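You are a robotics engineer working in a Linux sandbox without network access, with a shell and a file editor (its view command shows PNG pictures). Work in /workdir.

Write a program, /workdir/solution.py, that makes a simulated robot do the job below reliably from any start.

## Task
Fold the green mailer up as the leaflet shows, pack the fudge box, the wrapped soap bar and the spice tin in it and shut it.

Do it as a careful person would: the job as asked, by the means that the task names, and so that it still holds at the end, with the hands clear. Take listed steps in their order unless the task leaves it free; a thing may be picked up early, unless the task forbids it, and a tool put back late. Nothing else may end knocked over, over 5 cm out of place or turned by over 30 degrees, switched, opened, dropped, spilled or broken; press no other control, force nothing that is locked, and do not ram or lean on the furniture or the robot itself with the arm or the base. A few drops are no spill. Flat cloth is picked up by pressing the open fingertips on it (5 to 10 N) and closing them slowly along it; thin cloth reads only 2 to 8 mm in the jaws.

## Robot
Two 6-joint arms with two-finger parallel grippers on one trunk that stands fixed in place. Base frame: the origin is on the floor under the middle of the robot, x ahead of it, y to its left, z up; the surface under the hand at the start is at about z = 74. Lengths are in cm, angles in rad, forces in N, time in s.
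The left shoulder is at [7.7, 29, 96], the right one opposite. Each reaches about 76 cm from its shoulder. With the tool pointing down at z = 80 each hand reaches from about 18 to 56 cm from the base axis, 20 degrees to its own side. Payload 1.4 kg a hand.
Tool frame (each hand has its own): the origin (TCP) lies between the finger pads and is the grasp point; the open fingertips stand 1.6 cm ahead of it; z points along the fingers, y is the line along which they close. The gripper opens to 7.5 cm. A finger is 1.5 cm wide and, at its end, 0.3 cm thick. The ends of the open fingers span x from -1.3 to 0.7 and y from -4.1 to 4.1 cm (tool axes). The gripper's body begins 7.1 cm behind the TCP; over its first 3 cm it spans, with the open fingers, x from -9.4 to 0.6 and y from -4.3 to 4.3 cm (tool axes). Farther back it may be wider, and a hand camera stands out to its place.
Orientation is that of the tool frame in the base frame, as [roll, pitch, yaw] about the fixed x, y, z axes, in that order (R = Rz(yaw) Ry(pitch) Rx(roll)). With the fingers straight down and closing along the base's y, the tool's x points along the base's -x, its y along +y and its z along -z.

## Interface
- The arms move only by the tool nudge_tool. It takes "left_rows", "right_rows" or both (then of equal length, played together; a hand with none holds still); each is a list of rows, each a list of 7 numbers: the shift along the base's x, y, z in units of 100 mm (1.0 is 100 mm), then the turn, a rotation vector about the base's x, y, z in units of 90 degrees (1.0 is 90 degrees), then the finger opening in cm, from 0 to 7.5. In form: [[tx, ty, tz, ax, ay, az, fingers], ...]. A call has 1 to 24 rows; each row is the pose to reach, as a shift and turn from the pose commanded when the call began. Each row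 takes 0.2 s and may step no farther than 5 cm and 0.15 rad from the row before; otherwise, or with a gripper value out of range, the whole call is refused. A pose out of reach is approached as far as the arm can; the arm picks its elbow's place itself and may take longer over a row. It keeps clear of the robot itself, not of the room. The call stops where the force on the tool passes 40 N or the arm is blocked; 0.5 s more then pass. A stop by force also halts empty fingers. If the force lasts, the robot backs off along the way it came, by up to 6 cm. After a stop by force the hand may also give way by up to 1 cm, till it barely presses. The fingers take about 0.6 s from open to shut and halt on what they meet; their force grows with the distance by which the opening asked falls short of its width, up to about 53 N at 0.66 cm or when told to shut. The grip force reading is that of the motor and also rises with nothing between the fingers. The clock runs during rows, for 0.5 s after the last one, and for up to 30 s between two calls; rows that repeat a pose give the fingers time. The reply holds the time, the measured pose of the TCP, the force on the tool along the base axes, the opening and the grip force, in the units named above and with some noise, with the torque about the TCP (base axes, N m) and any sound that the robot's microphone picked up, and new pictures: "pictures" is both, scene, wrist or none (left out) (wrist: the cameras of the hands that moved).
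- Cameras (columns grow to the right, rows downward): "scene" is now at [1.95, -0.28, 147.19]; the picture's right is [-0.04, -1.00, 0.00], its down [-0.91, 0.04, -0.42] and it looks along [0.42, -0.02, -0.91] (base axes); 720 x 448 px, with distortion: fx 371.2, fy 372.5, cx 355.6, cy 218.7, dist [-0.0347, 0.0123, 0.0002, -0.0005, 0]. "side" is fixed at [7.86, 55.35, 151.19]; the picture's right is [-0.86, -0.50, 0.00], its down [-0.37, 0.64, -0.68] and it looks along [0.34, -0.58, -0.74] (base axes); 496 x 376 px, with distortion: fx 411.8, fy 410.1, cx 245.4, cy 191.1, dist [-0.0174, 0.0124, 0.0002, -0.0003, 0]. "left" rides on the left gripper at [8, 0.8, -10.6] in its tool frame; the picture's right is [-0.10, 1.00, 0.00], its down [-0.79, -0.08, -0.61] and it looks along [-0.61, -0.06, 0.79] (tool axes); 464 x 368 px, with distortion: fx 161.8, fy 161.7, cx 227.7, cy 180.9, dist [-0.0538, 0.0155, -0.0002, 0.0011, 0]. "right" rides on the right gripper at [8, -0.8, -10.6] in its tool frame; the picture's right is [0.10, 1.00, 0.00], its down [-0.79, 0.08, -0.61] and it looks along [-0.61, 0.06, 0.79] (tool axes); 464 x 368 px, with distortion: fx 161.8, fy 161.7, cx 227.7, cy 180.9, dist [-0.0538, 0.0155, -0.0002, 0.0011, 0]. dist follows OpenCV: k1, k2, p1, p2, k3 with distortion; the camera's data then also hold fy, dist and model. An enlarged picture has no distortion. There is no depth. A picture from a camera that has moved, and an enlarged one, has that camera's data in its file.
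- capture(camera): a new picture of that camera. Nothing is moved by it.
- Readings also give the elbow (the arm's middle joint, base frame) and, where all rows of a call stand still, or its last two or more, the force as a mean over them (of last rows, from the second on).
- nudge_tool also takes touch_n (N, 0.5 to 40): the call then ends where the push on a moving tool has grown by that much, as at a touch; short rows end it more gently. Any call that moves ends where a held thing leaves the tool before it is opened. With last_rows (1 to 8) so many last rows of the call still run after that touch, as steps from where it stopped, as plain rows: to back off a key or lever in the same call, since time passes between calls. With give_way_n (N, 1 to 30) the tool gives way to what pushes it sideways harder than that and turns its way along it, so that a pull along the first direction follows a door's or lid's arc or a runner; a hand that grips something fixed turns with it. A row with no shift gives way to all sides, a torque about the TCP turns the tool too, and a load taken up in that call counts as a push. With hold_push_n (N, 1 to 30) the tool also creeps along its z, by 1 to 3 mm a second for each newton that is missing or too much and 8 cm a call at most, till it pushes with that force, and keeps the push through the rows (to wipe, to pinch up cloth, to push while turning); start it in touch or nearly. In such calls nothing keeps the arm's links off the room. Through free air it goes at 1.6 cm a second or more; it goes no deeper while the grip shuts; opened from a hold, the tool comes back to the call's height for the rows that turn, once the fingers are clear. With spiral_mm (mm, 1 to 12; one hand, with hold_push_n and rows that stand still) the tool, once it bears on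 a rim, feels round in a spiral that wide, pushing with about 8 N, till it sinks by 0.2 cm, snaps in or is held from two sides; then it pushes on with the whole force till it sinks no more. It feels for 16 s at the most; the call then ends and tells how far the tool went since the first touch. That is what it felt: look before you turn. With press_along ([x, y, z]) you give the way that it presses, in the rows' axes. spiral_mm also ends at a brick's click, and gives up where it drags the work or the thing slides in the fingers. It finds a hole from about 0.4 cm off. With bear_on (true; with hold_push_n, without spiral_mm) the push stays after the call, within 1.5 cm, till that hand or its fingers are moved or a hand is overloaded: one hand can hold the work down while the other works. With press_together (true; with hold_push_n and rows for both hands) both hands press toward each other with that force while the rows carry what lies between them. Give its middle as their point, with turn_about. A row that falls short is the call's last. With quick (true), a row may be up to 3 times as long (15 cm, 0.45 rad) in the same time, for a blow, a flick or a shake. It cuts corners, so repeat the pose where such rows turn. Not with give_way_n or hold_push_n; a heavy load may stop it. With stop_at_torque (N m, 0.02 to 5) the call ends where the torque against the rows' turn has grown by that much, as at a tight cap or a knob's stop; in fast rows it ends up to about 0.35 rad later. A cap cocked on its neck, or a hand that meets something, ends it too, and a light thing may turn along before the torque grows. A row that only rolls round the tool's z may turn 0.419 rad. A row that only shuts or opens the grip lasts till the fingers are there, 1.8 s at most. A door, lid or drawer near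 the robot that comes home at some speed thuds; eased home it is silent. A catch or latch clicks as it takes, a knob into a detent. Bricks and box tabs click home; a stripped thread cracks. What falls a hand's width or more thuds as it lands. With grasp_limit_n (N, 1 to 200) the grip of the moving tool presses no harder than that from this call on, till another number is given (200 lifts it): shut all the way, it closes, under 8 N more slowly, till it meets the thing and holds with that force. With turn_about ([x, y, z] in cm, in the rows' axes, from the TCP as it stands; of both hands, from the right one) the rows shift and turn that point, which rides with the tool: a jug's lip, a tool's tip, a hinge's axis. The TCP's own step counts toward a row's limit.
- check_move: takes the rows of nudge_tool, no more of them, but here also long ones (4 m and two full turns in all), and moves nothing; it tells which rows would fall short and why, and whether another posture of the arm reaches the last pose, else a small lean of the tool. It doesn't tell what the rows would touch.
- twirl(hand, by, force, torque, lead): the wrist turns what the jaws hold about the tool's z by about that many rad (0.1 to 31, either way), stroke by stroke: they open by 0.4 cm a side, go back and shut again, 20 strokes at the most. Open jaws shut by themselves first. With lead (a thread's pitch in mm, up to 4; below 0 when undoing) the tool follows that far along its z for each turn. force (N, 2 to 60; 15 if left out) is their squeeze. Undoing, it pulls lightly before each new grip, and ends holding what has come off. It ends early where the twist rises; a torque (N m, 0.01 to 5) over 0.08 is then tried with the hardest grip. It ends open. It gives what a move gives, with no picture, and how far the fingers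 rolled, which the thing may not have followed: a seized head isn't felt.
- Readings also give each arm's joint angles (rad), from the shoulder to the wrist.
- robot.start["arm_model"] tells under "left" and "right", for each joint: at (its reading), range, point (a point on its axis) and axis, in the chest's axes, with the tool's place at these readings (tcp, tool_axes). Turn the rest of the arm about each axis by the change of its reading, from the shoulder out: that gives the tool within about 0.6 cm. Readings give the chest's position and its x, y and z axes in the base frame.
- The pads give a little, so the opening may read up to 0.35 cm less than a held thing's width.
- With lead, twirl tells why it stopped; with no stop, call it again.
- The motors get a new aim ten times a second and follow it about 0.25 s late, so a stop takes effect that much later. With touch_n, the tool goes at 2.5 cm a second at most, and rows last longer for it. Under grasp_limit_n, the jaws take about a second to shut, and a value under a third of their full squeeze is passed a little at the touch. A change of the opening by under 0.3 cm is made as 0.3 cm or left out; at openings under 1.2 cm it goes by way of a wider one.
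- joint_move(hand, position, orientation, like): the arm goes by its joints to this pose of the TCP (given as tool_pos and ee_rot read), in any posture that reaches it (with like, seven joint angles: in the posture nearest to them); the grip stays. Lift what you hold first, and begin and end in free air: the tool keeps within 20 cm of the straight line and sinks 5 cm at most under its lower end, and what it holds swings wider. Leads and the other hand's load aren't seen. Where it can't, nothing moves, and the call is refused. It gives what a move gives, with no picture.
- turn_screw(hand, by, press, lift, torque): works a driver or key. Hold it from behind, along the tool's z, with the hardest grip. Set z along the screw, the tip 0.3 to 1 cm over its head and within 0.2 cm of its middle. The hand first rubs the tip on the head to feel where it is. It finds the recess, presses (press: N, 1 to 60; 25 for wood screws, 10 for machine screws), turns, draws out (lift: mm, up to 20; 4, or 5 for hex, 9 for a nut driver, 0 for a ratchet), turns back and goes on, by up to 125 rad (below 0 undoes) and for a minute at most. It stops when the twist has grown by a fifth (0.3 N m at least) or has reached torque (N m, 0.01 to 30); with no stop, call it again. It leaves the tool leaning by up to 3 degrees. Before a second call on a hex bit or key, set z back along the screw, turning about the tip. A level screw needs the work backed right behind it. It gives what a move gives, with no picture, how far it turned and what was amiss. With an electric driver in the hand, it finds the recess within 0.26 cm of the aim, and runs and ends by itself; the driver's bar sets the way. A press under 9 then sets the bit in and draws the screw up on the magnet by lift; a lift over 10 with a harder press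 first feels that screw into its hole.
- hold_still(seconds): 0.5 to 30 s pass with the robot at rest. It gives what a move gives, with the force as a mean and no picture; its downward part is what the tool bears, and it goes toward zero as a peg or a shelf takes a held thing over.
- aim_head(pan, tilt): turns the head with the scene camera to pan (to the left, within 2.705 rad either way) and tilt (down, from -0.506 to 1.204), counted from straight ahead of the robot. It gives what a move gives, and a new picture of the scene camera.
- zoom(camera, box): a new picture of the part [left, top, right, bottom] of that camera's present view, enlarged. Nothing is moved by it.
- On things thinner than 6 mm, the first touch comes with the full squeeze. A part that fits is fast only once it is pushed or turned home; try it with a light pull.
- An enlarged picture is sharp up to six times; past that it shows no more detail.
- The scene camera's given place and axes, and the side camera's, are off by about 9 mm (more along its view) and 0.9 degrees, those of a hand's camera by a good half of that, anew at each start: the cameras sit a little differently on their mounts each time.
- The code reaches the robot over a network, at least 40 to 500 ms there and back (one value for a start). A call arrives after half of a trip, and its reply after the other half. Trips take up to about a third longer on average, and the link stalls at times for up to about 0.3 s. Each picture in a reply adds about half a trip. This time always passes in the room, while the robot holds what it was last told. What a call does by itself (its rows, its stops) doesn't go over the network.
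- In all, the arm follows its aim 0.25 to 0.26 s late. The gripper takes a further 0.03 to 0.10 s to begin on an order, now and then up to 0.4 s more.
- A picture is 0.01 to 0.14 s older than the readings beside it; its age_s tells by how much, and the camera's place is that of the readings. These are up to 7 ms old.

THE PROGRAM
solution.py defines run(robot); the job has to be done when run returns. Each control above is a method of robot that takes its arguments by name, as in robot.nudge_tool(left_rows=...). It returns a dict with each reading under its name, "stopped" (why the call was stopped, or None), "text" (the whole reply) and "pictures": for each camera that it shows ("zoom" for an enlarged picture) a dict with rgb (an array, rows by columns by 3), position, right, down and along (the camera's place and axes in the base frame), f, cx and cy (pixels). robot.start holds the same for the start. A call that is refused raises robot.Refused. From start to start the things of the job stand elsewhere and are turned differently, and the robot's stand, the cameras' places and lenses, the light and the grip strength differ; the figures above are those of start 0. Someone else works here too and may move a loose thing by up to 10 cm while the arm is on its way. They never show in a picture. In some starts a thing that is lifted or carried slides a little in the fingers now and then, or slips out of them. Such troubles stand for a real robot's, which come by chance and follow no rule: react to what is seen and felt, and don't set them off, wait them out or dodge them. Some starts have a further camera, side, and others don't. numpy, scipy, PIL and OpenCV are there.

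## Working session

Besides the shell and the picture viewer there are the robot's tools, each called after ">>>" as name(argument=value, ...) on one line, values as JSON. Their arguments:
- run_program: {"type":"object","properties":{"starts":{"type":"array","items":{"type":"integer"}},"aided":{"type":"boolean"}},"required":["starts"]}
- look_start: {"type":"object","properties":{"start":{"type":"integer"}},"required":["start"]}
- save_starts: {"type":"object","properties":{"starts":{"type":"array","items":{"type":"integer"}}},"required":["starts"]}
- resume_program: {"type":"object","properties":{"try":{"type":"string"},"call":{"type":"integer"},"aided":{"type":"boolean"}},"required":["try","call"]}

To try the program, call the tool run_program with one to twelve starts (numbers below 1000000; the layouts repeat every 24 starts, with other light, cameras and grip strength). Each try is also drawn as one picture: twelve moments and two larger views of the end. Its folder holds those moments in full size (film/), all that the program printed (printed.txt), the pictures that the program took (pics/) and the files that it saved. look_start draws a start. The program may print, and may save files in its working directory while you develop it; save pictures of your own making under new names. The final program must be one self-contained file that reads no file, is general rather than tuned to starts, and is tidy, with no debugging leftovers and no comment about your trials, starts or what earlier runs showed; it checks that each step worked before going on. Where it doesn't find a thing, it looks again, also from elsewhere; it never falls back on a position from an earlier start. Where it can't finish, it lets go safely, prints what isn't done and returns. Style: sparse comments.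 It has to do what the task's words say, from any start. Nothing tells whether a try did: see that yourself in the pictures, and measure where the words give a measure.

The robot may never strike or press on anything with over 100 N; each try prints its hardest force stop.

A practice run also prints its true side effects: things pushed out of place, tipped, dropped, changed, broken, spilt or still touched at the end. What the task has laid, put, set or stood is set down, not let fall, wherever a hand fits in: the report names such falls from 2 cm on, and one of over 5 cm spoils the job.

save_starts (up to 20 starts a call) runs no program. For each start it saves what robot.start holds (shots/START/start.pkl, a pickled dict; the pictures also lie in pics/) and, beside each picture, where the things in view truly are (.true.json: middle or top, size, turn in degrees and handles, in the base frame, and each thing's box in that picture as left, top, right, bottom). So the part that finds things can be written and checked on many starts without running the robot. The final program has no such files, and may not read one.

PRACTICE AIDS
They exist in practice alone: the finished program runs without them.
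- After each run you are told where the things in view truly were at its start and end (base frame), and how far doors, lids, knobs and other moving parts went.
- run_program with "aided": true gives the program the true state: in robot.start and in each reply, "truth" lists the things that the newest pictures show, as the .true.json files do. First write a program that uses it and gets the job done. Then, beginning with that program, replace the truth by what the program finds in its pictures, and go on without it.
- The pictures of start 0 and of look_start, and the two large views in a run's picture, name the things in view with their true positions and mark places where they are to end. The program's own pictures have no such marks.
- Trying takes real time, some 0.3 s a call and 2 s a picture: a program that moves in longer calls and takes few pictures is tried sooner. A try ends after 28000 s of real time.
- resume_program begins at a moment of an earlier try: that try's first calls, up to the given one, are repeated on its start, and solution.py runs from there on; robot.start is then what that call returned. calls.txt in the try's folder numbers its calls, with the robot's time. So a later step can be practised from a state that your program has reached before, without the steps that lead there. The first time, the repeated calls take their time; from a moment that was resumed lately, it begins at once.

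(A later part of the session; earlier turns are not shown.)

```bash
cd /workdir; cat src/f_job.py
```

```text
# ---------------------------------------------------------------- the job

# Room that the mailer and the fingers need on the table, as half widths and spans of v.
LID_FLAT = [(14.8, -11.8, 22.5), (8.5, 20, 28.3)]
ROOM_FLAT, ROOM_CREASED = LID_FLAT + [(22.9, -5.4, 5.4), (25.3, -2, 4)], LID_FLAT + [(20, -5.4, 5.4)]
SQUEEZE = ((8.6, 3, 4.4), (7, 2.6, 3.6), (5.9, 1.95, 2.1))
ROOM_WALLED, ROOM_BOX = [(23, -6, 6), (15.5, -8, 10)], [(15, -12, 10)]


def inner_roll(m, h):
    return m[h + " top"] + m[h + " inner"]


class Hands:
    """Moves that all steps share."""

    def __init__(self, robot):
        self.body = Body(robot)
        self.eyes = Eyes(self.body)
        self.m, self.edge, self.clutter, self.goods, self.holding = None, None, np.zeros((0, 3)), [], {}

    @property
    def latched(self):
        return [h for h in HANDS if self.m[h + " outer"] > 78]

    def things(self):
        return np.concatenate([self.clutter] + [good.surface() for good in self.goods])

    def room(self, h):
        other = self.body.arm[OTHER[h]]
        return Room(np.r_[self.things(), self.m.surface()], other.kin.spheres(other.q, other.width))

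    def awkwardness(self, h, goals):
        """For each goal, how far it is out of reach and how near it brings the arm to things."""
        kin, room, costs = self.body.arm[h].kin, self.room(h), []
        for goal in goals:
            q, miss = kin.reach(goal)
            centres, radii = kin.spheres(q, goal.grip)
            costs.append(30 * miss + (np.maximum(2.5 + radii - room.clearance(centres), 0) ** 2).sum() + abs(q[5]))
        return costs

    def go(self, goals, load=0, **options):
        ways = {h: self.room(h).route(self.body.arm[h], goal, load) for h, goal in goals.items()}
        self.body.move(ways, 3.5, **options)

    def one(self, h, goals, speed, rest=0, **options):
        self.body.move({h: goals}, speed, rest, **options)

    def both(self, pose, ways, speed, rest=0):
        """Both hands through the poses with these arguments."""
        self.body.move({h: [pose(h, *args) for args in ways] for h in HANDS}, speed, rest)

    def approach(self, goals, distance):
        self.go({h: goal.backed(distance) for h, goal in goals.items()})
        self.body.move({h: [goal] for h, goal in goals.items()}, 2.5)

    def park(self, *hands):
        away = [h for h in hands if norm(self.body.arm[h].here.p - parked(h).p) > 4]
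        if away:
            self.go({h: parked(h) for h in away})
        for h in hands:
            if self.body.arm[h].adrift:
                self.body.anchor(h)

    def hold(self, h, tip, z, x, press):
        """Holds the mailer down with shut fingers, and sees where it lies then."""
        goal = self.m.goal(h, vec(*tip, CARD), z, x, 0)
        self.approach({h: goal.backed(2)}, 8)
        self.holding[h] = goal.pushing(-press * Z)
        self.one(h, [goal, self.holding[h]], 1, 1)
        self.look({"base": 0})

    def release(self):
        for h in list(self.holding):
            goal = self.holding.pop(h)
            self.one(h, [goal.slack(), goal.backed(10)], 2)

    def let_go(self):
        """After a stop: opens the fingers a little and draws the hands back the way they point, a holding one last."""
        order, self.holding = sorted(HANDS, key=lambda h: h in self.holding), {}
        for h in order:
            arm = self.body.arm[h]
            arm.contact = TIP
            if norm(arm.here.p - parked(h).p) > 4:
                loose = arm.here.opened(min(7.5, arm.width + 2))
                for goal in (loose, loose.backed(8), loose.raised(9), loose.shifted(6 * (Z - Y * SIDE[h]))):
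                    with suppress(Stopped):
                        self.one(h, [goal], 1.5, 2, grasp_limit_n=200)
                        if goal is not loose and arm.point()[2] > TABLE + 7:
                            break

    def withdraw(self):
        for _ in range(3):
            self.let_go()
            with suppress(Stopped):
                return self.park(*HANDS)
        raise Stuck("a hand is caught")

    def look(self, expected=None, moved=False):
        expected = expected or {}
        self.m = self.eyes.mailer(self.m.folded(expected), expected)

    def sweep(self, h, pose, start, legs, speed=1.2):
        """Folds a panel leg by leg, pushing harder where the hand lags, while the other hand holds against it."""
        gain, hold = 1, self.holding[OTHER[h]]
        for leg in ([start], *legs):
            folds = [fold for fold in leg if fold >= start]
            if folds:
                goals = [pose(fold, gain) for fold in folds]
                self.body.move({h: goals, OTHER[h]: [hold.pushing(-0.6 * goal.force * (X + Y)) for goal in goals]}, speed)
                push = pose(folds[-1], 1).force - pose(folds[-1], 0).force
                if norm(push) > 1:
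                    gain = np.clip(self.body.arm[h].exerted @ push / (push @ push), 0.8, 1.8)
        self.one(OTHER[h], [hold], 1)

    def crowding(self, places, needs):
        """For each place, by how much other things intrude on the room that is needed there."""
        x, y, turn = places.T[..., None]
        things = np.unique(np.round(self.things()[:, :2]), axis=0)
        (c, s), dx, dy = cos_sin(turn), things[:, 0] - x, things[:, 1] - y
        u, v = np.abs(dx * s - dy * c), dx * c + dy * s
        gaps = [np.maximum(u - half, np.maximum(low - v, v - high)).min(1, initial=9) for half, low, high in needs]
        return np.maximum(1.5 - np.array(gaps), 0).sum(0)

    def best_place(self, needs, nearest, farthest, turns=(0,)):
        xs = np.arange(nearest + 0.5, farthest + 3.1, 0.5)
        places = np.stack(np.meshgrid(xs, np.arange(-5, 5.1), turns), -1).reshape(-1, 3)
        x, y, turn = places.T
        wanted = np.clip(self.m.x, nearest + 1, max(nearest + 1, farthest - 1))
        costs = 4 * self.crowding(places, needs) + np.maximum(x - farthest, 0) + 0.3 * np.abs(y) + 0.2 * np.abs(turn)
        return self.m.at(*places[np.argmin(costs + 0.05 * np.abs(x - wanted))])

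    def bring(self, needs, nearest, farthest, turns=(0,)):
        """Slides the mailer to where it lies square, between these distances and clear of other things."""
        for slack in (0, 0.5, 1, 1.5):
            m, to = self.m, self.best_place(needs, nearest, farthest, turns)
            here, there = self.crowding(np.array([m.state[:3], to.state[:3]]), needs)
            if (nearest - 0.5 - slack / 2 < m.x < max(farthest, to.x) + 1 + slack and here < there + 0.8 + slack
                    and abs(m.y) < max(abs(to.y), 2) + 2 + slack and abs(m.turn) < max(abs(to.turn) + 4, 8) + 3 * slack):
                return
            self.slide_box(to) if self.latched else self.slide_blank(to)
            self.m = to
            self.park(*HANDS)
            self.look(moved=True)
            if needs is ROOM_FLAT:
                self.find_goods()

    def slide_blank(self, to):
        m = self.m
        v, span = (-2.3, 7.5) if m["front"] > 45 else (np.clip(38 - m.x, -2, 9 if m["back"] < 5 else 1), 8.5)
        spots = {h: vec(0, v, CARD) + rot(Z, -(m.turn + to.turn) / 2) @ X * span * SIDE[h] for h in HANDS}

        def on(h, place, z=0, force=TCP):
            R = to.goal(h, TCP, slant(10, 10), FRONT).R
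            return Goal(place.point(spots[h] + z * Z) - R @ TIP, R, 0, force)

        self.approach({h: on(h, m).backed(2) for h in HANDS}, 7)
        self.both(on, [(m,), (m, 0, -5 * Z)], 1.5, 1)
        change = to.state[:3] - m.state[:3]
        count = int(max(norm(change[:2]), abs(change[2]) / 5) / 2.5) + 2
        for share in [*(np.arange(count) + 1) / count, 1, 1]:
            place = m.at(*m.state[:3] + change * vec(min(1, 1.5 * share), min(1, 1.5 * share), share))
            pull = {h: np.clip(arm.exerted, -6, 6) * (X + Y) for h, arm in self.body.arm.items()}
            self.body.move({h: [on(h, place, 0, pull[h] - 5 * Z)] for h in HANDS}, 1.5)
            if share == 1 and max(norm(arm.shortfall[:2]) for arm in self.body.arm.values()) < 0.7:
                break
        ends = {h: on(h, to).shifted(-arm.shortfall) for h, arm in self.body.arm.items()}
        self.body.move({h: [end.pushing(-5 * Z), end, end.backed(9)] for h, end in ends.items()}, 2)

    def slide_box(self, to):
        def astride(h, place, *args):
            return astride_side(place, h, False, *args)

        m = self.m
        self.go({h: astride(h, m, 7, 3.5) for h in HANDS})
        self.both(astride, [(m, 0, 3.5), (m, 0, 3.5), (m, 0, 0)], 1.5, 3)
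        self.both(astride, [(to, 0, 0)], 1, 1)
        self.body.settle(*HANDS)
        self.both(astride, [(to, 0, 3.5), (to, 0, 3.5), (to, 7, 3.5)], 1.5)

    def find_goods(self):
        view = self.eyes.survey()
        free = (GRID[..., 0] > self.edge + 1) & (GRID[..., 0] < 66) & (np.abs(GRID[..., 1]) < 54)
        free &= cv2.dilate(silhouette(view, self.m), np.ones((5, 5))) == 0
        free &= Room(self.clutter).clearance(np.dstack([GRID, np.full(free.shape, TABLE + 5)])) > 1
        self.goods = [good for kind, count in self.unpacked.items() for good in self.eyes.goods(kind, count, free)]


class Job(Hands):
    def __init__(self, robot):
        super().__init__(robot)
        self.unpacked, self.packed = {"block": 2, "tin": 1}, []

    def achieve(self, what, done, step, *args, expected=None, tries=4):
        """Repeats a step, and looks after each try, till it is seen to be done."""
        for _ in range(tries):
            if done(self.m):
                return
            try:
                step(*args)
                self.park(*(h for h in HANDS if h not in self.holding))
                self.release()
                self.park(*HANDS)
            except Stopped as why:
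                print(f"{step.__name__} was stopped: {why}")
                self.withdraw()
            self.look(expected)
        if not done(self.m):
            raise Stuck(what)

    def run(self):
        self.size_up()
        self.fold_tray()
        for kind, u in (("block", 5.4), ("block", -5.4), ("tin", 0)):
            count = len(self.packed)
            self.achieve("not all goods are packed", lambda m: len(self.packed) > count, self.pack, kind, u, tries=6)
        self.shut_lid()

    def size_up(self):
        self.body.move({h: [parked(h)] for h in HANDS}, 3.5)
        self.park(*HANDS)
        for pan, tilt in ((0, 1.12), (0, 0.95), (0.3, 1.1), (-0.3, 1.1)):
            view = self.eyes.survey(pan, tilt)
            score, blank = locate(view, Mailer([40, 0, 0]), range(-180, 180, 6))
            if score > 0.5:
                break
        else:
            raise Stuck("the mailer wasn't found")
        blank = self.eyes.gauge_head(locate(view, blank, range(-4, 5))[1])
        place, sights = blank.at(np.clip(blank.x + 3, 36.5, 41), np.clip(blank.y, -4, 4)), {h: [] for h in HANDS}
        for sight in SIGHTS:
            self.both(lambda h: place.goal(h, *sight, 0), [()], 4, 1)
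            for h in HANDS:
                sights[h] += self.eyes.sight(h, blank)
        self.m = self.eyes.gauge_arms(blank, sights)
        self.park(*HANDS)
        view = self.eyes.survey()
        self.edge = min(table_edge(view, self.m), self.m.x - 13)
        self.clutter = clutter(view, self.m)
        self.find_goods()
        self.look()

    # ------------------------------------------------------------ the tray

    def fold_tray(self):
        self.achieve("the inner walls aren't raised", lambda m: min(inner_roll(m, h) for h in HANDS) > 22,
                     self.raise_inner_walls, expected={f"{h} {part}": 20 for h in HANDS for part in ("top", "inner")})
        self.achieve("the long creases aren't started", lambda m: min(m["front"], m["back"]) > 9,
                     self.start_creases, expected={"front": 15, "back": 14, "base": 14})
        self.achieve("the front wall isn't up", lambda m: m["front"] > 74, self.fold_front, expected={"front": 82})
        self.achieve("the back wall isn't raised", lambda m: m["back"] > 36, self.raise_back, expected={"back": 50, "base": 0})
        self.achieve("the back wall isn't up", lambda m: m["back"] > 74, self.fold_back, expected={"back": 82})
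        for h in ("right", "left"):
            ears = [f"{h} {wall} ear" for wall in ("back", "front")]
            self.achieve(f"the {h} ears aren't in", lambda m: min(m[ear] for ear in ears) > 66,
                         self.fold_ears, h, expected=dict.fromkeys(ears, 82))
        for h in ("left", "right"):
            self.achieve(f"the {h} outer wall isn't up", lambda m: m[h + " outer"] > 28, self.lift_side, h, expected={h + " outer": 43})
        for h in sorted(HANDS, key=lambda h: self.m[h + " wing"] - SIDE[h]):
            parts = [f"{h} {part}" for part in ("outer", "top", "inner", "front ear", "back ear")] + ["front", "back"]
            self.achieve(f"the {h} wing is in the way", lambda m: m[h + " wing"] < 6 or not self.latched,
                         self.push_wing_back, h, expected={h + " wing": -4})
            self.achieve(f"the {h} inner wall isn't rolled in", lambda m: m[h + " outer"] > 78 and inner_roll(m, h) > 160,
                         self.roll_side, h, expected=dict.fromkeys(parts, 89))

    def raise_inner_walls(self):
        """Squeezes the blank between its ends and leads the ends upward, so that the inner walls fold."""
        self.bring(ROOM_FLAT, max(30, self.edge + 8), 44, (-10, -5, 0, 5, 10))
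        m = self.m
        start = {h: inner_roll(m, h) if inner_roll(m, h) > 9 else 0 for h in HANDS}
        u, z = dict.fromkeys(HANDS, 22.5), {h: -0.7 if start[h] else 0 for h in HANDS}

        def edge(h, fold, gap, push, lift):
            return at_side_edge(m, h, max(fold, start[h]), u[h] + gap, z[h], push, lift * (fold >= start[h]))

        def tips(axis):
            return {h: m.local(arm.point(finger(7.5, -SIDE[h])), h)[axis] for h, arm in self.body.arm.items() if not start[h]}

        self.go({h: edge(h, 0, 1.6, 0, 0).raised(4) for h in HANDS})
        self.both(edge, [(0, 1.6, 0, 0), (0, 1.6, 0, -6)], 1, 1)
        z.update(tips(2))
        if max(z.values()) > 1:
            raise Stopped("a finger came down on something")
        self.both(edge, [(0, 1.6, 0, -1), (0, 0, 2, -1.5), (0, 0, 6, -2), (0, 0, 11, -4)], 1)
        u.update(tips(0))
        self.both(edge, [(fold, 0, push, min(1.2, fold / 10)) for fold, push in
                         ((8, 11), (18, 11), (30, 10), (42, 9), (55, 8), (70, 7), (85, 6))] + [(85, 0, 0, 0)], 1.5)
        self.both(lambda h, tip, tilt: m.goal(h, tip, lean(tilt), FRONT, 7.5, at=finger(7.5, -1)),
                  [((17.5, 0, 8), 5), ((23, 0, 8), 20)], 1.5)

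    def start_creases(self):
        """Holds the blank by its inner walls and bends its front wall and then its back wall against the table."""
        m, edge = self.m, self.edge
        end = self.best_place(ROOM_CREASED, max(32.5, edge + 15), max(34, edge + 16.5))

        def held(h, x, pitch, lift, slope, front, grip=0, depth=4.2):
            return round_inner_wall(end.at(x, end.y).pitched(pitch, lift), h, depth, grip, slope, front)
< truncated lines 298-317 >
...17))
        self.hold("left", (4, 1.7), slant(18, 0), FRONT, 26)
        m, h = self.m, "right"

        def pressing(fold, force):
            return at_front_wall(m, h, fold, 0).pushing(m.R @ vec(0, 0.3, -1) * force)

        near = at_front_wall(m, h, m["front"], 0, 1.8).slack()
        self.go({h: near.raised(7)})
        self.one(h, [near], 2.5)
        self.sweep(h, lambda *args: at_front_wall(m, h, *args), m["front"], ((27, 38), (50, 62), (72, 85), (100, 115), (130, 142)), 1)
        self.one(h, [pressing(142, 10), pressing(148, 19), pressing(154, 25)], 1, 5)
        clear = at_front_wall(m, h, 80, 0, 1.5)
        self.one(h, [pressing(145, 8)] + [at_front_wall(m, h, fold, 0) for fold in (120, 100, 80)] + [clear, clear.raised(8)], 2)
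        self.m = m.folded({"front": 82})

    def freer_hand(self):
        return min(HANDS, key=lambda h: self.awkwardness(h, [under_lid(self.m, h, 20, 0, 13, 16.5)])[0] + SIDE[h])

    def raise_back(self):
        self.bring(ROOM_CREASED, max(31.5, self.edge + 4.5), max(33.5, self.edge + 6.5))
        h = self.freer_hand()
        self.hold(OTHER[h], (5.5, -2.5), slant(5, 3), OUTWARD, 22)
        m, start = self.m, self.m["back"]

        def under(fold, gain=0):
            return under_lid(m, h, fold, gain, 13, ramp(fold, [20, 60], [9, 6.5]))

        beside, clear = under_lid(m, h, start, 0, 13, 16.5, 0.3), under_lid(m, h, 48, 0, 13, 18)
        self.go({h: beside.raised(5)})
        self.one(h, [beside, under(start)], 1.8)
        self.sweep(h, under, start, ((35, 50), (65, 80), (92, 102)))
        self.one(h, [under(85), under(65), under(48), clear, clear.raised(5)], 2.5)
        self.m = m.folded({"back": 50})

    def fold_back(self):
        self.bring(ROOM_WALLED, max(31.5, self.edge + 4.5), max(34.5, self.edge + 6.5))
        h = self.freer_hand()
        self.hold(OTHER[h], (15.6, -1), slant(32, 0), FRONT, 22)
        m, start = self.m, self.m["back"] + 5

        def under(fold, gain=0):
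            return under_lid(m, h, fold, gain, ramp(fold, [60, 80, 110, 135], [11, 13, 13, 9.5]), ramp(fold, [20, 70, 120], [10.5, 7, 3]))

        self.go({h: under_lid(m, h, start, 0, 11, 17, 1)})
        self.sweep(h, under, start, ((75, 90), (105, 120, 135)))
        self.one(h, [on_back_wall(m, h, *args) for args in ((138, 7, 2), (139, 4.6, 3))], 1, 1)
        self.one(h, [on_back_wall(m, h, *args) for args in ((145, 5, 18), (150, 5, 24))], 1, 6)
        self.one(h, [on_back_wall(m, h, 140, 4.8, 4), on_back_wall(m, h, 132, 8, 0), under(115), under(95), under(80),
                     under_lid(m, h, 80, 0, 11, 17)], 2)
        self.m = m.folded({"back": 82})

    def hold_inside(self, h):
        self.bring(ROOM_WALLED, max(37.5, self.edge + 11), max(40.5, self.edge + 13))
        self.hold(h, (6.5, 0.3), *tilted(0, 31), 20)

    def hold_side(self, h, deep):
        self.go({h: astride_side(self.m, h, deep, 9, 3.5)})
        self.one(h, [astride_side(self.m, h, deep, 0.5, 3.5)], 1.5)
        self.body.settle(h)
        self.one(h, [astride_side(self.m, h, deep, *args) for args in ((0, 1.5), (0, 0, 5))], 1.5, 3)
        self.look()

    def leave_sides(self, deep, *hands):
        self.body.fingers(dict.fromkeys(hands, 3))
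        self.body.move({h: [astride_side(self.m, h, deep, back, 3) for back in (0.7, 9)] for h in hands}, 1.5)

    def fold_ears(self, h):
        self.hold_inside(OTHER[h])
        for wall in ("back", "front"):
            m, ear = self.m, f"{h} {wall} ear"
            if m[ear] < 70:
                self.approach({h: at_ear(m, h, wall, m[ear], 0, 1.5)}, 4 if wall == "back" else 7)
                self.sweep(h, lambda *args: at_ear(m, h, wall, *args), m[ear], ((20, 45, 70), (90, 115, 135), (150, 160)))
                back = [at_ear(m, h, wall, fold, 0) for fold in (150, 125, 100, 78)]
                self.one(h, back + [back[-1].backed(8)], 2)
                self.m = m.folded({ear: 82})
                self.park(h)
                self.look({ear: 82})

    def push_wing_back(self, h):
        self.hold_side(OTHER[h], True)
        m = self.m
        way = [m.goal(h, (12.8, v, 12.5), slant(25, 55), FRONT, 0, push * Y) for v, push in ((1, 0), (4.5, 0), (9, 3))]
        self.approach({h: way[0]}, 3)
        self.one(h, way[1:] + way[:1], 1.5)
        self.park(h)
        self.leave_sides(True, OTHER[h])

    def lift_side(self, h):
        self.hold_inside(OTHER[h])
        m, start = self.m, max(self.m[h + " outer"], 0)
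        slope = max(48, start + inner_roll(m, h) + 4)

        def side(fold, least, *args):
            return lifting_side(m, h, max(fold, start), max(least, slope - 48 + min(least, 48)), *args)

        self.go({h: side(0, 44, 9, 5)})
        self.one(h, [side(0, 46, 5, 4.5), side(0, 48, 2.8, 1.5), side(0, 48, 2.8, 0)], 1.5, 3)
        self.one(h, [side(*args, 2.8, 0, 2) for args in ((10, 50), (30, 60), (50, 70), (70, 82), (92, 92))], 1.5)
        self.one(h, [side(70, 82, 2.8, 0), side(50, 75, 2.8, 0), side(50, 75, 2.8, 4), side(50, 75, 8, 4.5)], 2)
        self.m = m.folded({h + " outer": 43})

    def roll_side(self, h):
        other, first = OTHER[h], not self.latched
        self.hold_inside(other) if first else self.hold_side(other, True)
        m = self.m
        raising = ((20.5, 4, 55, 4.5), (13.6, 4, 55, 4.5, 1.5), (12, 4.6, 42, 4.5, 1.5, 1), (10.6, 4.6, 28, 4.5, 1.5, 2))
        rolling = ((10.3, 3.8, 10, 4.5, 1, 4), (10.1, 3, 3, 3.8, 0, 4), (10.1, 2.4, 0, 2.5, 0, 3), (10.2, 2.4, 0, 1.5, 0, 2))
        self.go({h: rolling_side(m, h, 23, 7, 45, 4.5)})
        self.one(h, [rolling_side(m, h, *raising[0])], 2.5)
        self.one(h, [rolling_side(m, h, *args) for args in raising[1:] + ((10.5, 4.6, 25, 4.5, 0.5, 2),)], 1)
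        self.m = m.folded({h + " outer": 85, h + " top": 60, h + " inner": 60})
        if first:
            self.release()
            self.stand_wall(other, "front")
            self.free_wall(other, "front")
            self.stand_wall(other, "back")
        for args in rolling:
            self.one(h, [rolling_side(m, h, *args)], 1, 1)
        self.m = m.folded({h + " outer": 90, h + " top": 90, h + " inner": 90})
        if first:
            self.free_wall(other, "back")
            self.park(other)
        if self.seat(h):
            return self.leave_sides(True, *([h] if first else HANDS))
        if first:
            self.hold(other, (6.5, 0.3), *tilted(0, 31), 20)
        self.one(h, [rolling_side(m, h, *args[:4]) for args in (raising + rolling)[::-1]] + [rolling_side(m, h, 25, 7, 45, 4.5)], 1.5)
        self.m = m.folded({h + " top": 35, h + " inner": 70})
        self.park(h)
        self.release() if first else self.leave_sides(True, other)

    def stand_wall(self, h, wall):
        """Stands a long wall upright by its ear, so that the other ears lie low enough for the inner wall to pass."""
        m, fold = self.m, np.clip(self.m[wall], 55, 88)
        self.approach({h: round_ear(m, h, wall, fold, 4, u=9.9).backed(2)}, 6)
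        self.one(h, [round_ear(m, h, wall, fold, 4, u=9.9)], 1.5)
        self.one(h, [round_ear(m, h, wall, fold, grip) for grip in (2, 0)], 1, 4, grasp_limit_n=15)
        self.one(h, [round_ear(m, h, wall, (fold + 92) / 2, 0, 6), round_ear(m, h, wall, 92, 0, 11 if wall == "front" else 16)], 1, 2)

    def free_wall(self, h, wall):
        loose = round_ear(self.m, h, wall, 90, 3)
        self.one(h, [loose.opened(0), loose], 1, 2, grasp_limit_n=200)
        self.one(h, [loose.backed(8)], 2)

    def seat(self, h):
        """Presses the ridge down with the palm and leans the hand inward, so that the tabs slide into their slots."""
        arm, clicked = self.body.arm[h], False
        arm.contact, arm.grip = PALM, 1.5
        self.one(h, [on_ridge(self.m, h, 7, 0)], 1, 2)
        for press, inward in ((10, 0), (14, 0), (14, 4), (14, 7), (14, 10), (20, 10), (26, 10), (26, 6), (26, 2),
                              (8, 6), (8, 11), (17, 11), (26, 11), (20, 5), (18, 0), (18, 5), (18, 9), (24, 13), (24, 7)):
            self.one(h, [on_ridge(self.m, h, 6.5, press, inward)], 1, 4, grasp_limit_n=16)
            if clicked := "click" in self.body.heard:
                break
        self.one(h, [on_ridge(self.m, h, 6.6, 8), on_ridge(self.m, h, 7, 0)], 1, grasp_limit_n=200)
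        arm.contact = TIP
        return clicked

    # ------------------------------------------------------------ the goods

    def pack(self, kind, u):
        self.bring(ROOM_BOX, max(38, self.edge + 11), max(42, self.edge + 13))
        self.find_goods()
        found = [good for good in self.goods if good.kind == kind]
        if not found:
            return
        good = min(found, key=lambda good: good.centre[0])
        h, m = "left" if good.centre[1] > 0 else "right", self.m
        self.goods.remove(good)
        foot, width = good.centre * (X + Y) + TABLE * Z, good.size[1]
        axes = [rot(Z, good.turn + turn) for turn in range(0, 360, 30 if kind == "tin" else 180)]
        taking = [round_good(kind, foot, R, 7.5) for R in axes]
        taking = taking[np.argmin(self.awkwardness(h, taking))]
        self.go({h: taking.raised(7)}, grasp_limit_n=20)
        self.one(h, [taking], 2)
        self.body.settle(h)
        if norm(self.body.arm[h].shortfall) > 0.7 or not self.in_jaws(h, good):
            raise Stopped("the good isn't between the fingers")
        self.body.fingers({h: 0}, 6)
        if abs(self.body.arm[h].width - width + 0.1) > 0.45:
            raise Stopped("the good isn't gripped right")
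        if kind == "tin":
            axes = m.R @ rot(X, 10) @ frame(Z, OUTWARD * SIDE[h])
        else:
            axes = m.R @ rot(Y, -12 * np.sign(u)) @ frame(Z, FRONT)
        laying = round_good(kind, m.point(vec(u, 0.35, 0.85)), axes, 0)
        above = laying.shifted(8.5 * axes[:, 2] + m.R @ FRONT * (0 if kind == "tin" else 0.8))
        self.one(h, [taking.opened(0).raised(6)], 2, carrying=True)
        self.go({h: above}, 4.2, carrying=True)
        self.body.settle(h)
        self.one(h, [laying], 1.2, carrying=True)
        self.body.settle(h)
        self.body.fingers({h: width + 0.7}, grasp_limit_n=200)
        self.one(h, [above.opened(width + 0.7)], 1.5)
        self.unpacked[kind] -= 1
        self.packed.append(kind)

    def in_jaws(self, h, good):
        self.eyes.wrist(h)
        return True

    # ------------------------------------------------------------ the lid

    def shut_lid(self):
        self.goods, wings = [], [h + " wing" for h in HANDS]
        self.achieve("the flap isn't bent", lambda m: m["flap"] > 50, self.bend_flap, "right", expected={"flap": 62})
        for h in HANDS:
            self.achieve(f"the {h} wing isn't bent", lambda m: m[h + " wing"] > 74, self.bend_wing, h, expected={h + " wing": 86})
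        self.achieve("the lid isn't lowered", lambda m: lid_tilt(m) > 18 and min(m[wing] for wing in wings) > 74,
                     self.lower_lid, expected={"lid": 29, **dict.fromkeys(wings, 86)})
        self.achieve("the lid isn't shut", lambda m: lid_tilt(m) > 84, self.tuck_flap, "right",
                     expected={"lid": 90, "flap": 88, **dict.fromkeys(wings, 90)})

    def square_up(self):
        self.bring(ROOM_BOX, max(39, self.edge + 11), max(42, self.edge + 13))
        return self.m

    def bend_wing(self, h):
        """Sweeps the wing round from behind and presses it loosely toward the lid."""
        self.square_up()
        self.hold_side(OTHER[h], False)
        m, start, lid = self.m, self.m[h + " wing"] - 20, lid_tilt(self.m)
        self.go({h: behind_wing(m, h, start, 6)})
        self.one(h, [behind_wing(m, h, fold) for fold in (start, 0, 30, 60, 85) if fold >= start]
                 + [round_lid(m, h, lid, *args) for args in SQUEEZE], 1.2, 3)
        self.one(h, [round_lid(m, h, lid, *args) for args in ((6.5, 2.6, 3.8), (11, 2.6, 3.8), (18, 2.6, 3.8, 8.5))], 1.5)
        self.m = m.folded({h + " wing": 86})
        self.park(h)
        self.leave_sides(False, OTHER[h])

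    def bend_flap(self, h):
        m = self.square_up()
        start = max(12, lid_tilt(m) + m["flap"])
        self.go({h: at_flap(m, h, start + 16, 6, 8)})
        self.one(h, [at_flap(m, h, start + 8, 6)], 2.5)
        self.one(h, [at_flap(m, h, start, grip) for grip in (2, 0)], 1, 3)
        self.one(h, [at_flap(m, h, fold, 0, press=5, lid=-fold / 20) for fold in (25, 40, 55, 70, 82) if fold > start or fold > 80], 1.5)
        self.one(h, [at_flap(m, h, fold, grip, s, press, 0, tilt) for fold, grip, s, press, tilt in (
            (82, 2, 2.8, 5, 75), (88, 5, 3.1, 5, 58), (105, 7, 3.1, 5.5, 45), (124, 7, 2.9, 6, 45))], 1.2, 2)
        self.one(h, [at_flap(m, h, fold, 7, s, tilt=45) for fold, s in ((110, 3.2), (85, 3.4), (60, 5), (50, 8))], 2)
        self.m = m.folded({"flap": 62})

    def lower_lid(self):
        """Sweeps both wings in between loosely held jaws and leads the lid forward with them."""
        m = self.square_up()
        start = lid_tilt(m)

        def lid(h, *args):
            return round_lid(m, h, *args)

        def pull(fold):
            up, inner = panel_axes(Z, FRONT, fold)
            return inner * ramp(fold, [0, 55], [0.3, 1.8]) - 1.5 * up

        self.go({h: lid(h, start, 18, 3, 4.5, 8.5) for h in HANDS})
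        self.both(lid, [(start, 14, 3, 4.5)], 2.5)
        self.body.settle(*HANDS)
        self.both(lid, [(start, *args) for args in ((11.5, 3, 4.5),) + SQUEEZE], 1, 1)
        self.both(lid, [(fold, 5.9, 1.95, 2.1, 6.8, pull(fold)) for fold in (12, 25, 40, 52, 60) if fold > start or fold > 55], 1.5, 2)
        self.both(lid, [(50, 5.9, 2.1, 2.3), (38, 6.5, 2.6, 3.8)], 1, 1)
        self.both(lid, [(38, 11, 2.4, 3.8), (35, 18, 2.2, 3.8)], 1.3)
        self.m = m.folded({"lid": 29, **{h + " wing": 86 for h in HANDS}})

    def tuck_flap(self, h):
        """Pinches the flap under over the lid's corner, lowers it behind the front wall and presses the lid home."""
        m = self.m
        lid = max(lid_tilt(m), 30)
        self.approach({h: over_corner(m, h, lid_tilt(m), m["flap"], 4, 5, 4, least_tilt=15)}, 5)
        for fold, *args in ((lid + 8, 85, 4.1, 5, 1.5, 1, 8), (lid + 12, 104, 4.2, 5, 0.7, 1.5), (46, 118, 4.2, 5, 0, 1.5),
                            (50, 128, 4.1, 5, 0, 2), (60, 128, 3.9, 5.5, 0, 3), (71, 124, 3.6, 6, 0, 4)):
            self.one(h, [over_corner(m, h, max(min(fold, 71), lid), *args)], 1, 1)
        for args in ((73, 6.3, 4, 8, 5.3), (76, 6.5, 5, 3), (86, 7, 7), (93, 7, 12, -3)):
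            self.one(h, [on_lid(m, h, *args)], 1, 2)
        self.one(h, [on_lid(m, h, 90, 6.5), on_lid(m, h, 90, 6.5).raised(8)], 2)
        self.m = m.folded({"lid": 90, "flap": 88})


def run(robot):
    job = Job(robot)
    try:
        job.run()
    except (Stuck, Stopped) as why:
        print(f"Not finished: {why}")
        job.let_go()
    else:
        print("The mailer is folded, packed and shut.")
```

```bash
cd /workdir; sed -n 292,322p src/f_job.py; cat src/a_motion.py
```

```text
        """Holds the blank by its inner walls and bends its front wall and then its back wall against the table."""
        m, edge = self.m, self.edge
        end = self.best_place(ROOM_CREASED, max(32.5, edge + 15), max(34, edge + 16.5))

        def held(h, x, pitch, lift, slope, front, grip=0, depth=4.2):
            return round_inner_wall(end.at(x, end.y).pitched(pitch, lift), h, depth, grip, slope, front)

        self.go({h: round_inner_wall(m, h, -2, 7.5, 50, -12) for h in HANDS})
        self.both(lambda h, *args: round_inner_wall(m, h, *args), [(4.2, 7.5, 58, -12)], 2)
        self.both(lambda h, *args: round_inner_wall(m, h, *args), [(4.2, grip, 58, -12) for grip in (7.5, 4, 0)], 0.7, 2)
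        if min(arm.width for arm in self.body.arm.values()) < 0.08:
            raise Stopped("an inner wall isn't in the fingers")
        first, nose, tail = max(31, edge + 13), max(37.5, edge + 16), max(30, edge + 8)
        self.both(held, [(ramp(pitch, [0, 58], [first, nose]), -pitch, ramp(pitch, [0, 25, 58], [0.3, -1.3, -1]), 50, -12)
                         for pitch in (0, 12, 25, 42, 58)] + [((nose + tail) / 2, -30, 1, 50, -12), (tail, 0, 0, 55, -12)], 1.5)
        self.body.fingers(dict.fromkeys(HANDS, 1.5), 2)
        self.both(held, [(tail, 0, 0, 55, 12, 1.5)], 1.5)
        self.body.fingers(dict.fromkeys(HANDS, 0), 2)
        self.both(held, [(tail - pitch / 25, pitch, ramp(pitch, [0, 25], [0, -0.8]), 65, 12) for pitch in (0, 15, 33, 52)]
                  + [(tail, 25, 1, 60, 12), (end.x + 0.8, 0, 0.3, 42, 12)], 1.5)
        self.m = end
        self.body.fingers(dict.fromkeys(HANDS, 2.5), 2)
        self.both(held, [(end.x, 0, 0, 42, 12, 3.5, 2), (end.x, 0, 0, 45, 12, 4, -4)], 2)

    def fold_front(self):
        self.bring(ROOM_CREASED, max(32.5, self.edge + 14.5), max(35, self.edge + 17))
        self.hold("left", (4, 1.7), slant(18, 0), FRONT, 26)
        m, h = self.m, "right"

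        def pressing(fold, force):
            return at_front_wall(m, h, fold, 0).pushing(m.R @ vec(0, 0.3, -1) * force)
"""Folds the green mailer, packs the fudge, the soap and the tin in it, and shuts it."""
import copy
import re
from contextlib import suppress

import cv2
import numpy as np
from scipy import ndimage
from scipy.optimize import least_squares
from scipy.spatial.transform import Rotation

HANDS = ("left", "right")
SIDE = {"left": -1, "right": 1}
OTHER = {"left": "right", "right": "left"}
TABLE = 74.0
rad, ramp, norm = np.radians, np.interp, np.linalg.norm


class Stopped(Exception):
    """A move was cut short."""


class Stuck(Exception):
    """A step could not be done."""


def vec(*values):
    return np.array(values, float)


def unit(v):
    return np.asarray(v, float) / norm(v)


def turned(vector):
    return cv2.Rodrigues(np.asarray(vector, float))[0]


def rotvec(R):
    return Rotation.from_matrix(R).as_rotvec()


def rot(axis, degrees):
    return turned(unit(axis) * rad(degrees))


def cos_sin(degrees):
    return np.cos(rad(degrees)), np.sin(rad(degrees))


def frame(z, x):
    z = unit(z)
    x = unit(x - z * (x @ z))
    return np.stack([x, np.cross(z, x), z], 1)


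def twist(point, axis):
    S = np.zeros((4, 4))
    S[:3, :3] = np.cross(np.eye(3), axis)
    S[:3, 3] = np.cross(point, axis)
    return S


def swings(twists, angles):
    a = np.asarray(angles)[..., None, None]
    return np.eye(4) + np.sin(a) * twists + (1 - np.cos(a)) * (twists @ twists)


def carried(T, points):
    return (T[..., :3, :3] @ points[..., None])[..., 0] + T[..., :3, 3]


X, Y, Z = np.eye(3)
TCP, TIP, PALM, CAMERA = vec(0, 0, 0), vec(0, 0, 1.6), vec(0.6, 0, -7.1), vec(8, 0, -11.7)


# ---------------------------------------------------------------- the arms

class Kinematics:
    JOINTS = [0, 1, 3, 4, 5, 6]

    def __init__(self, model, chest):
        self.at = np.array(model["at"])[self.JOINTS]
        self.low, self.high = np.array(model["range"])[self.JOINTS].T
        self.point = np.array(model["point"])[self.JOINTS] + chest
        self.axis = np.array([unit(model["axis"][i]) for i in self.JOINTS])
        self.tcp = np.array(model["tcp"]) + chest
        self.R = Rotation.from_matrix(np.array(model["tool_axes"]).T).as_matrix()
        self.twists = np.array([twist(p, a) for p, a in zip(self.point, self.axis)])

    def corrected(self, offsets, shift, tilt):
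        new, B, foot = copy.copy(self), turned([*tilt, 0]), self.point[0]
        new.at, new.axis, new.R = self.at - offsets, self.axis @ B.T, B @ self.R
        new.point, new.tcp = ((p - foot) @ B.T + foot + shift for p in (self.point, self.tcp))
        new.twists = np.array([twist(p, a) for p, a in zip(new.point, new.axis)])
        return new

    def links(self, q):
        T = swings(self.twists, q - self.at)
        for i in range(1, 6):
            T[..., i, :, :] = T[..., i - 1, :, :] @ T[..., i, :, :]
        return T

    def pose(self, q):
        T = self.links(q)[..., 5, :, :]
        return carried(T, self.tcp), T[..., :3, :3] @ self.R

    def jacobian(self, q, at=TCP):
        T = self.links(q)
        axes = (T[:, :3, :3] @ self.axis[..., None])[..., 0]
        return np.cross(axes, carried(T[5], self.tcp + self.R @ at) - carried(T, self.point)), axes

    def solve(self, p, R, q):
        low = np.maximum(self.low + 0.04, [-9, -9, 0.35, -9, -9, -9])
        for _ in range(50):
            pq, Rq = self.pose(q)
            miss = np.r_[p - pq, 20 * rotvec(R @ Rq.T)]
            if norm(miss) < 3e-3:
                break
            levers, axes = self.jacobian(q)
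            J = np.r_[levers.T, 20 * axes.T]
            step = J.T @ np.linalg.solve(J @ J.T + 0.5 * np.eye(6), miss)
            q = np.clip(q + step * min(1, 0.4 / (np.abs(step).max() + 1e-9)), low, self.high - 0.04)
        return q, norm(miss)

    def reach(self, goal):
        """The joint angles for a goal, sought from a middling posture, and by how much they miss it."""
        ahead = goal.p - 20 * goal.R[:, 2] - self.point[0]
        home = self.point[3] - self.point[0]
        pan = np.arctan2(np.cross(home, ahead) @ self.axis[0], home[:2] @ ahead[:2])
        seeds = [vec(self.at[0] + pan, 0.5, 1.7, 1.0, 1.57, roll) for roll in (0, -1.4, 1.4)]
        return min((self.solve(goal.p, goal.R, q) for q in seeds), key=lambda found: round(found[1], 2))

    def spheres(self, q, grip, load=0):
        """Balls that fill the hand, a load of that radius in it, and the forearm."""
        balls = [(0, 0, 0.5, load)] if load else []
        for z, back, thick in ((1.3, 0.9, 0.35), (0.2, 1.7, 0.5), (-1.2, 2.9, 0.75), (-2.6, 4.2, 1.1), (-4, 5.6, 1.6), (-5.6, 7.8, 2.3)):
            balls += [(x, side * (grip + thick) / 2, z, max(thick / 2, 0.4))
                      for x in np.linspace(0.4 - back, 0.2, int(back / 1.7) + 2) for side in (-1, 1)]
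        wide = max(5, grip / 2 + 2.7) - 1.5
        balls += [(x, y, -8.6, 1.7) for x in np.linspace(-8.1, -0.7, 5) for y in np.linspace(-wide, wide, 4)]
        balls += [(-4.4, 0, z, 3.2) for z in (-12, -14.5, -17)] + [(x, 0, -12.8, 0.9) for x in (0, 2, 4, 6)] + [(8.7, 0, -11.7, 2.5)]
        balls, T = np.array(balls), self.links(q)
        hand = (balls[:, :3] @ self.R.T + self.tcp) @ T[..., 5, :3, :3].swapaxes(-1, -2) + T[..., 5, None, :3, 3]
        mix = np.zeros((9, 6))
        mix[:6, 2], mix[:6, 3] = np.linspace(1, 0, 6), np.linspace(0, 1, 6)
        mix[6:, 3], mix[6:, 4], mix[6:, 5] = (0.5, 0, 0), (0.5, 1, 0), (0, 0, 1)
        return np.concatenate([hand, mix @ carried(T, self.point)], -2), np.r_[balls[:, 3], [4.2] * 9]


class Goal:
    """A pose of the TCP, a finger opening, and the force that the hand is to exert there."""

    def __init__(self, p, R, grip=None, force=(0, 0, 0), q=None):
        self.p, self.R, self.grip, self.force, self.q = np.asarray(p, float), R, grip, np.array(force, float), q

    def shifted(self, by):
        return Goal(self.p + by, self.R, self.grip)

    def raised(self, by):
        return self.shifted(Z * by)

    def backed(self, by):
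        return self.shifted(-self.R[:, 2] * by)

    def slack(self):
        return self.shifted(0)

    def pushing(self, force):
        return Goal(self.p, self.R, self.grip, self.force + force)

    def opened(self, grip):
        return Goal(self.p, self.R, grip, self.force)


class Arm:
    """Turns wanted poses into commands that allow for the joints' friction and softness."""
    FRICTION = vec(0.005, 0.017, 0.014, 0.018, 0.018, 0.015)
    STIFFNESS = vec(80, 80, 80, 10, 10, 10) * 100

    def __init__(self, hand, start):
        self.hand, self.contact = hand, TIP
        self.nominal = self.kin = Kinematics(start["arm_model"][hand], np.array(start["chest position"]))
        self.read(start)
        self.rebase()
        self.grip = 7.5

    def read(self, reply):
        h = self.hand
        self.reading = np.array(reply[h + "_tool_pos"], float), Rotation.from_euler("xyz", reply[h + "_ee_rot"]).as_matrix()
        self.joints, self.width = np.array(reply[h + "_joint angles"], float), reply[h + "_grip_width"]
        self.q = self.nominal.solve(*self.reading, self.joints[Kinematics.JOINTS])[0]

    def rebase(self):
        self.sent, self.want, self.lead, self.force = self.reading, self.q, np.zeros(6), np.zeros(3)
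        self.adrift = True

    def point(self, at=TIP):
        p, R = self.kin.pose(self.q)
        return p + R @ at

    @property
    def here(self):
        return Goal(*self.kin.pose(self.q), self.grip)

    @property
    def shortfall(self):
        p, R = self.kin.pose(self.want)
        return p + R @ TIP - self.point()

    @property
    def exerted(self):
        """The force that the fingertips exert, judged by how far they fall short."""
        levers = self.kin.jacobian(self.q, TIP)[0]
        return self.force + np.linalg.solve(levers.T / self.STIFFNESS @ levers, self.shortfall)

    def path(self, goal, speed):
        """Joint angles and forces, row by row, from the last command to the goal."""
        q, (p, R) = self.want, self.kin.pose(self.want)
        if goal.q is not None:
            probe = self.kin.pose(np.linspace(q, goal.q, 7))[0]
            n = int(max(norm(np.diff(probe, axis=0), axis=1).sum() / speed, np.abs(goal.q - q).max() / 0.1)) + 1
            qs = np.linspace(q, goal.q, n + 1)
        else:
            turn = rotvec(goal.R @ R.T)
            n = int(max(norm(goal.p - p) / speed, norm(turn) / 0.08, norm(goal.force - self.force) / 4)) + 1
            qs = [q]
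            for s in np.arange(1, n + 1) / n:
                qs.append(self.kin.solve(p + (goal.p - p) * s, turned(turn * s) @ R, qs[-1])[0])
        return np.c_[qs, np.linspace(self.force, goal.force, n + 1)]

    def command(self, q, force, grip):
        self.lead = np.clip(self.lead + (q - self.want) * 4, np.minimum(-self.FRICTION, self.lead),
                            np.maximum(self.FRICTION, self.lead))
        self.want, self.force, self.grip = q, force, grip
        aim = q + self.lead + self.kin.jacobian(q, self.contact)[0] @ force / self.STIFFNESS
        p, R = self.nominal.pose(np.clip(aim, self.kin.low + 0.01, self.kin.high - 0.01))
        x, _, z = p + R @ CAMERA
        return p + X * max(0, ramp(z, [94, 100], [19, 10]) - x), R, grip

    def correction(self):
        error = self.want - self.q
        held, way = self.nominal.solve(*self.sent, self.q)[0] - self.q, np.sign(error)
        self.lead = np.where(np.abs(error) > 0.002, way * np.clip(held * way, 0.85 * self.FRICTION, 0.05), held - error)
        return self.command(self.want, self.force, self.grip)


class Body:
    def __init__(self, robot):
        self.robot, self.heard = robot, ""
        self.arm = {h: Arm(h, robot.start) for h in HANDS}

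    def move(self, ways, speed=2.5, rest=0, **options):
        """Runs each hand through its goals; the hands reach their n-th goals together."""
        rows = {h: [] for h in ways}
        for i in range(max(map(len, ways.values()))):
            goals = {h: way[min(i, len(way) - 1)] for h, way in ways.items()}
            paths = {h: self.arm[h].path(goal, speed) for h, goal in goals.items()}
            n = max(map(len, paths.values())) - 1
            for h, path in paths.items():
                arm, grip = self.arm[h], goals[h].grip
                grips = np.linspace(arm.grip, arm.grip if grip is None else grip, n + 1)
                states = np.array([ramp(np.linspace(0, len(path) - 1, n + 1), range(len(path)), c) for c in path.T]).T
                rows[h] += [arm.command(state[:6], state[6:], g) for state, g in zip(states[1:], grips[1:])]
        self.play({h: seq + seq[-1:] * rest for h, seq in rows.items()}, **options)

    def settle(self, *hands):
        for _ in range(2):
            off = [h for h in hands if norm(self.arm[h].shortfall) > 0.15]
            self.play({h: [self.arm[h].correction()] * 2 for h in off})

    def anchor(self, h):
        """A stop leaves the commanded pose only roughly known; a move by joints sets it outright."""
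        arm, (p, R) = self.arm[h], self.arm[h].sent
        try:
            arm.read(self.robot.joint_move(hand=h, position=p.tolist(), like=arm.joints.tolist(),
                                           orientation=Rotation.from_matrix(R).as_euler("xyz").tolist()))
            arm.adrift = False
        except self.robot.Refused:
            pass

    def fingers(self, grips, rest=3, **options):
        for h, grip in grips.items():
            self.arm[h].grip = grip
        self.play({h: [self.arm[h].sent + (grip,)] * rest for h, grip in grips.items()}, **options)

    def play(self, rows, carrying=False, **options):
        """Plays rows of commanded poses. Unless the hand is carrying, card that leaves the fingers is no loss."""
        self.heard = ""
        while any(rows.values()):
            rows, args = self.shortened(rows), dict(options)
            for h, seq in rows.items():
                p0, R0 = self.arm[h].sent
                args[h + "_rows"] = [[*map(float, (p - p0) / 10), *map(float, rotvec(R @ R0.T) / (np.pi / 2)), float(grip)]
                                     for p, R, grip in seq[:24]]
                self.arm[h].sent = seq[:24][-1][:2]
            reply = self.robot.nudge_tool(**args)
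            self.heard += reply["text"]
            for arm in self.arm.values():
                arm.read(reply)
            played, lost = 24, re.search(r"stopped in row (\d+).*left the tool", reply["text"])
            short = [h for h in rows if h + " hand out of reach" in reply["text"]]
            if lost and not carrying:
                played, count = int(lost.group(1)) - 1, max(map(len, rows.values()))
                for h, arm in self.arm.items():
                    rows.setdefault(h, [arm.sent + (arm.grip,)] * count)
                    arm.sent, arm.adrift = arm.reading, True
            elif reply["stopped"] or short:
                for h in HANDS if reply["stopped"] else short:
                    self.arm[h].rebase()
                raise Stopped(reply["stopped"] or "out of reach")
            rows = {h: seq[played:] for h, seq in rows.items()}

    def shortened(self, rows):
        """The same rows, with more put in wherever a step would be too long."""
        out, last = {h: [] for h in rows}, {h: self.arm[h].sent for h in rows}
        for step in zip(*rows.values()):
            step = dict(zip(rows, step))
            turn = {h: rotvec(step[h][1] @ last[h][1].T) for h in rows}
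            n = 1 + int(max(max(norm(step[h][0] - last[h][0]) / 4.8, norm(turn[h]) / 0.145) for h in rows))
            for h, (p, R, grip) in step.items():
                p0, R0 = last[h]
                out[h] += [(p0 + (p - p0) * s, turned(turn[h] * s) @ R0, grip) for s in np.arange(1, n + 1) / n]
                last[h] = (p, R)
        return out
```

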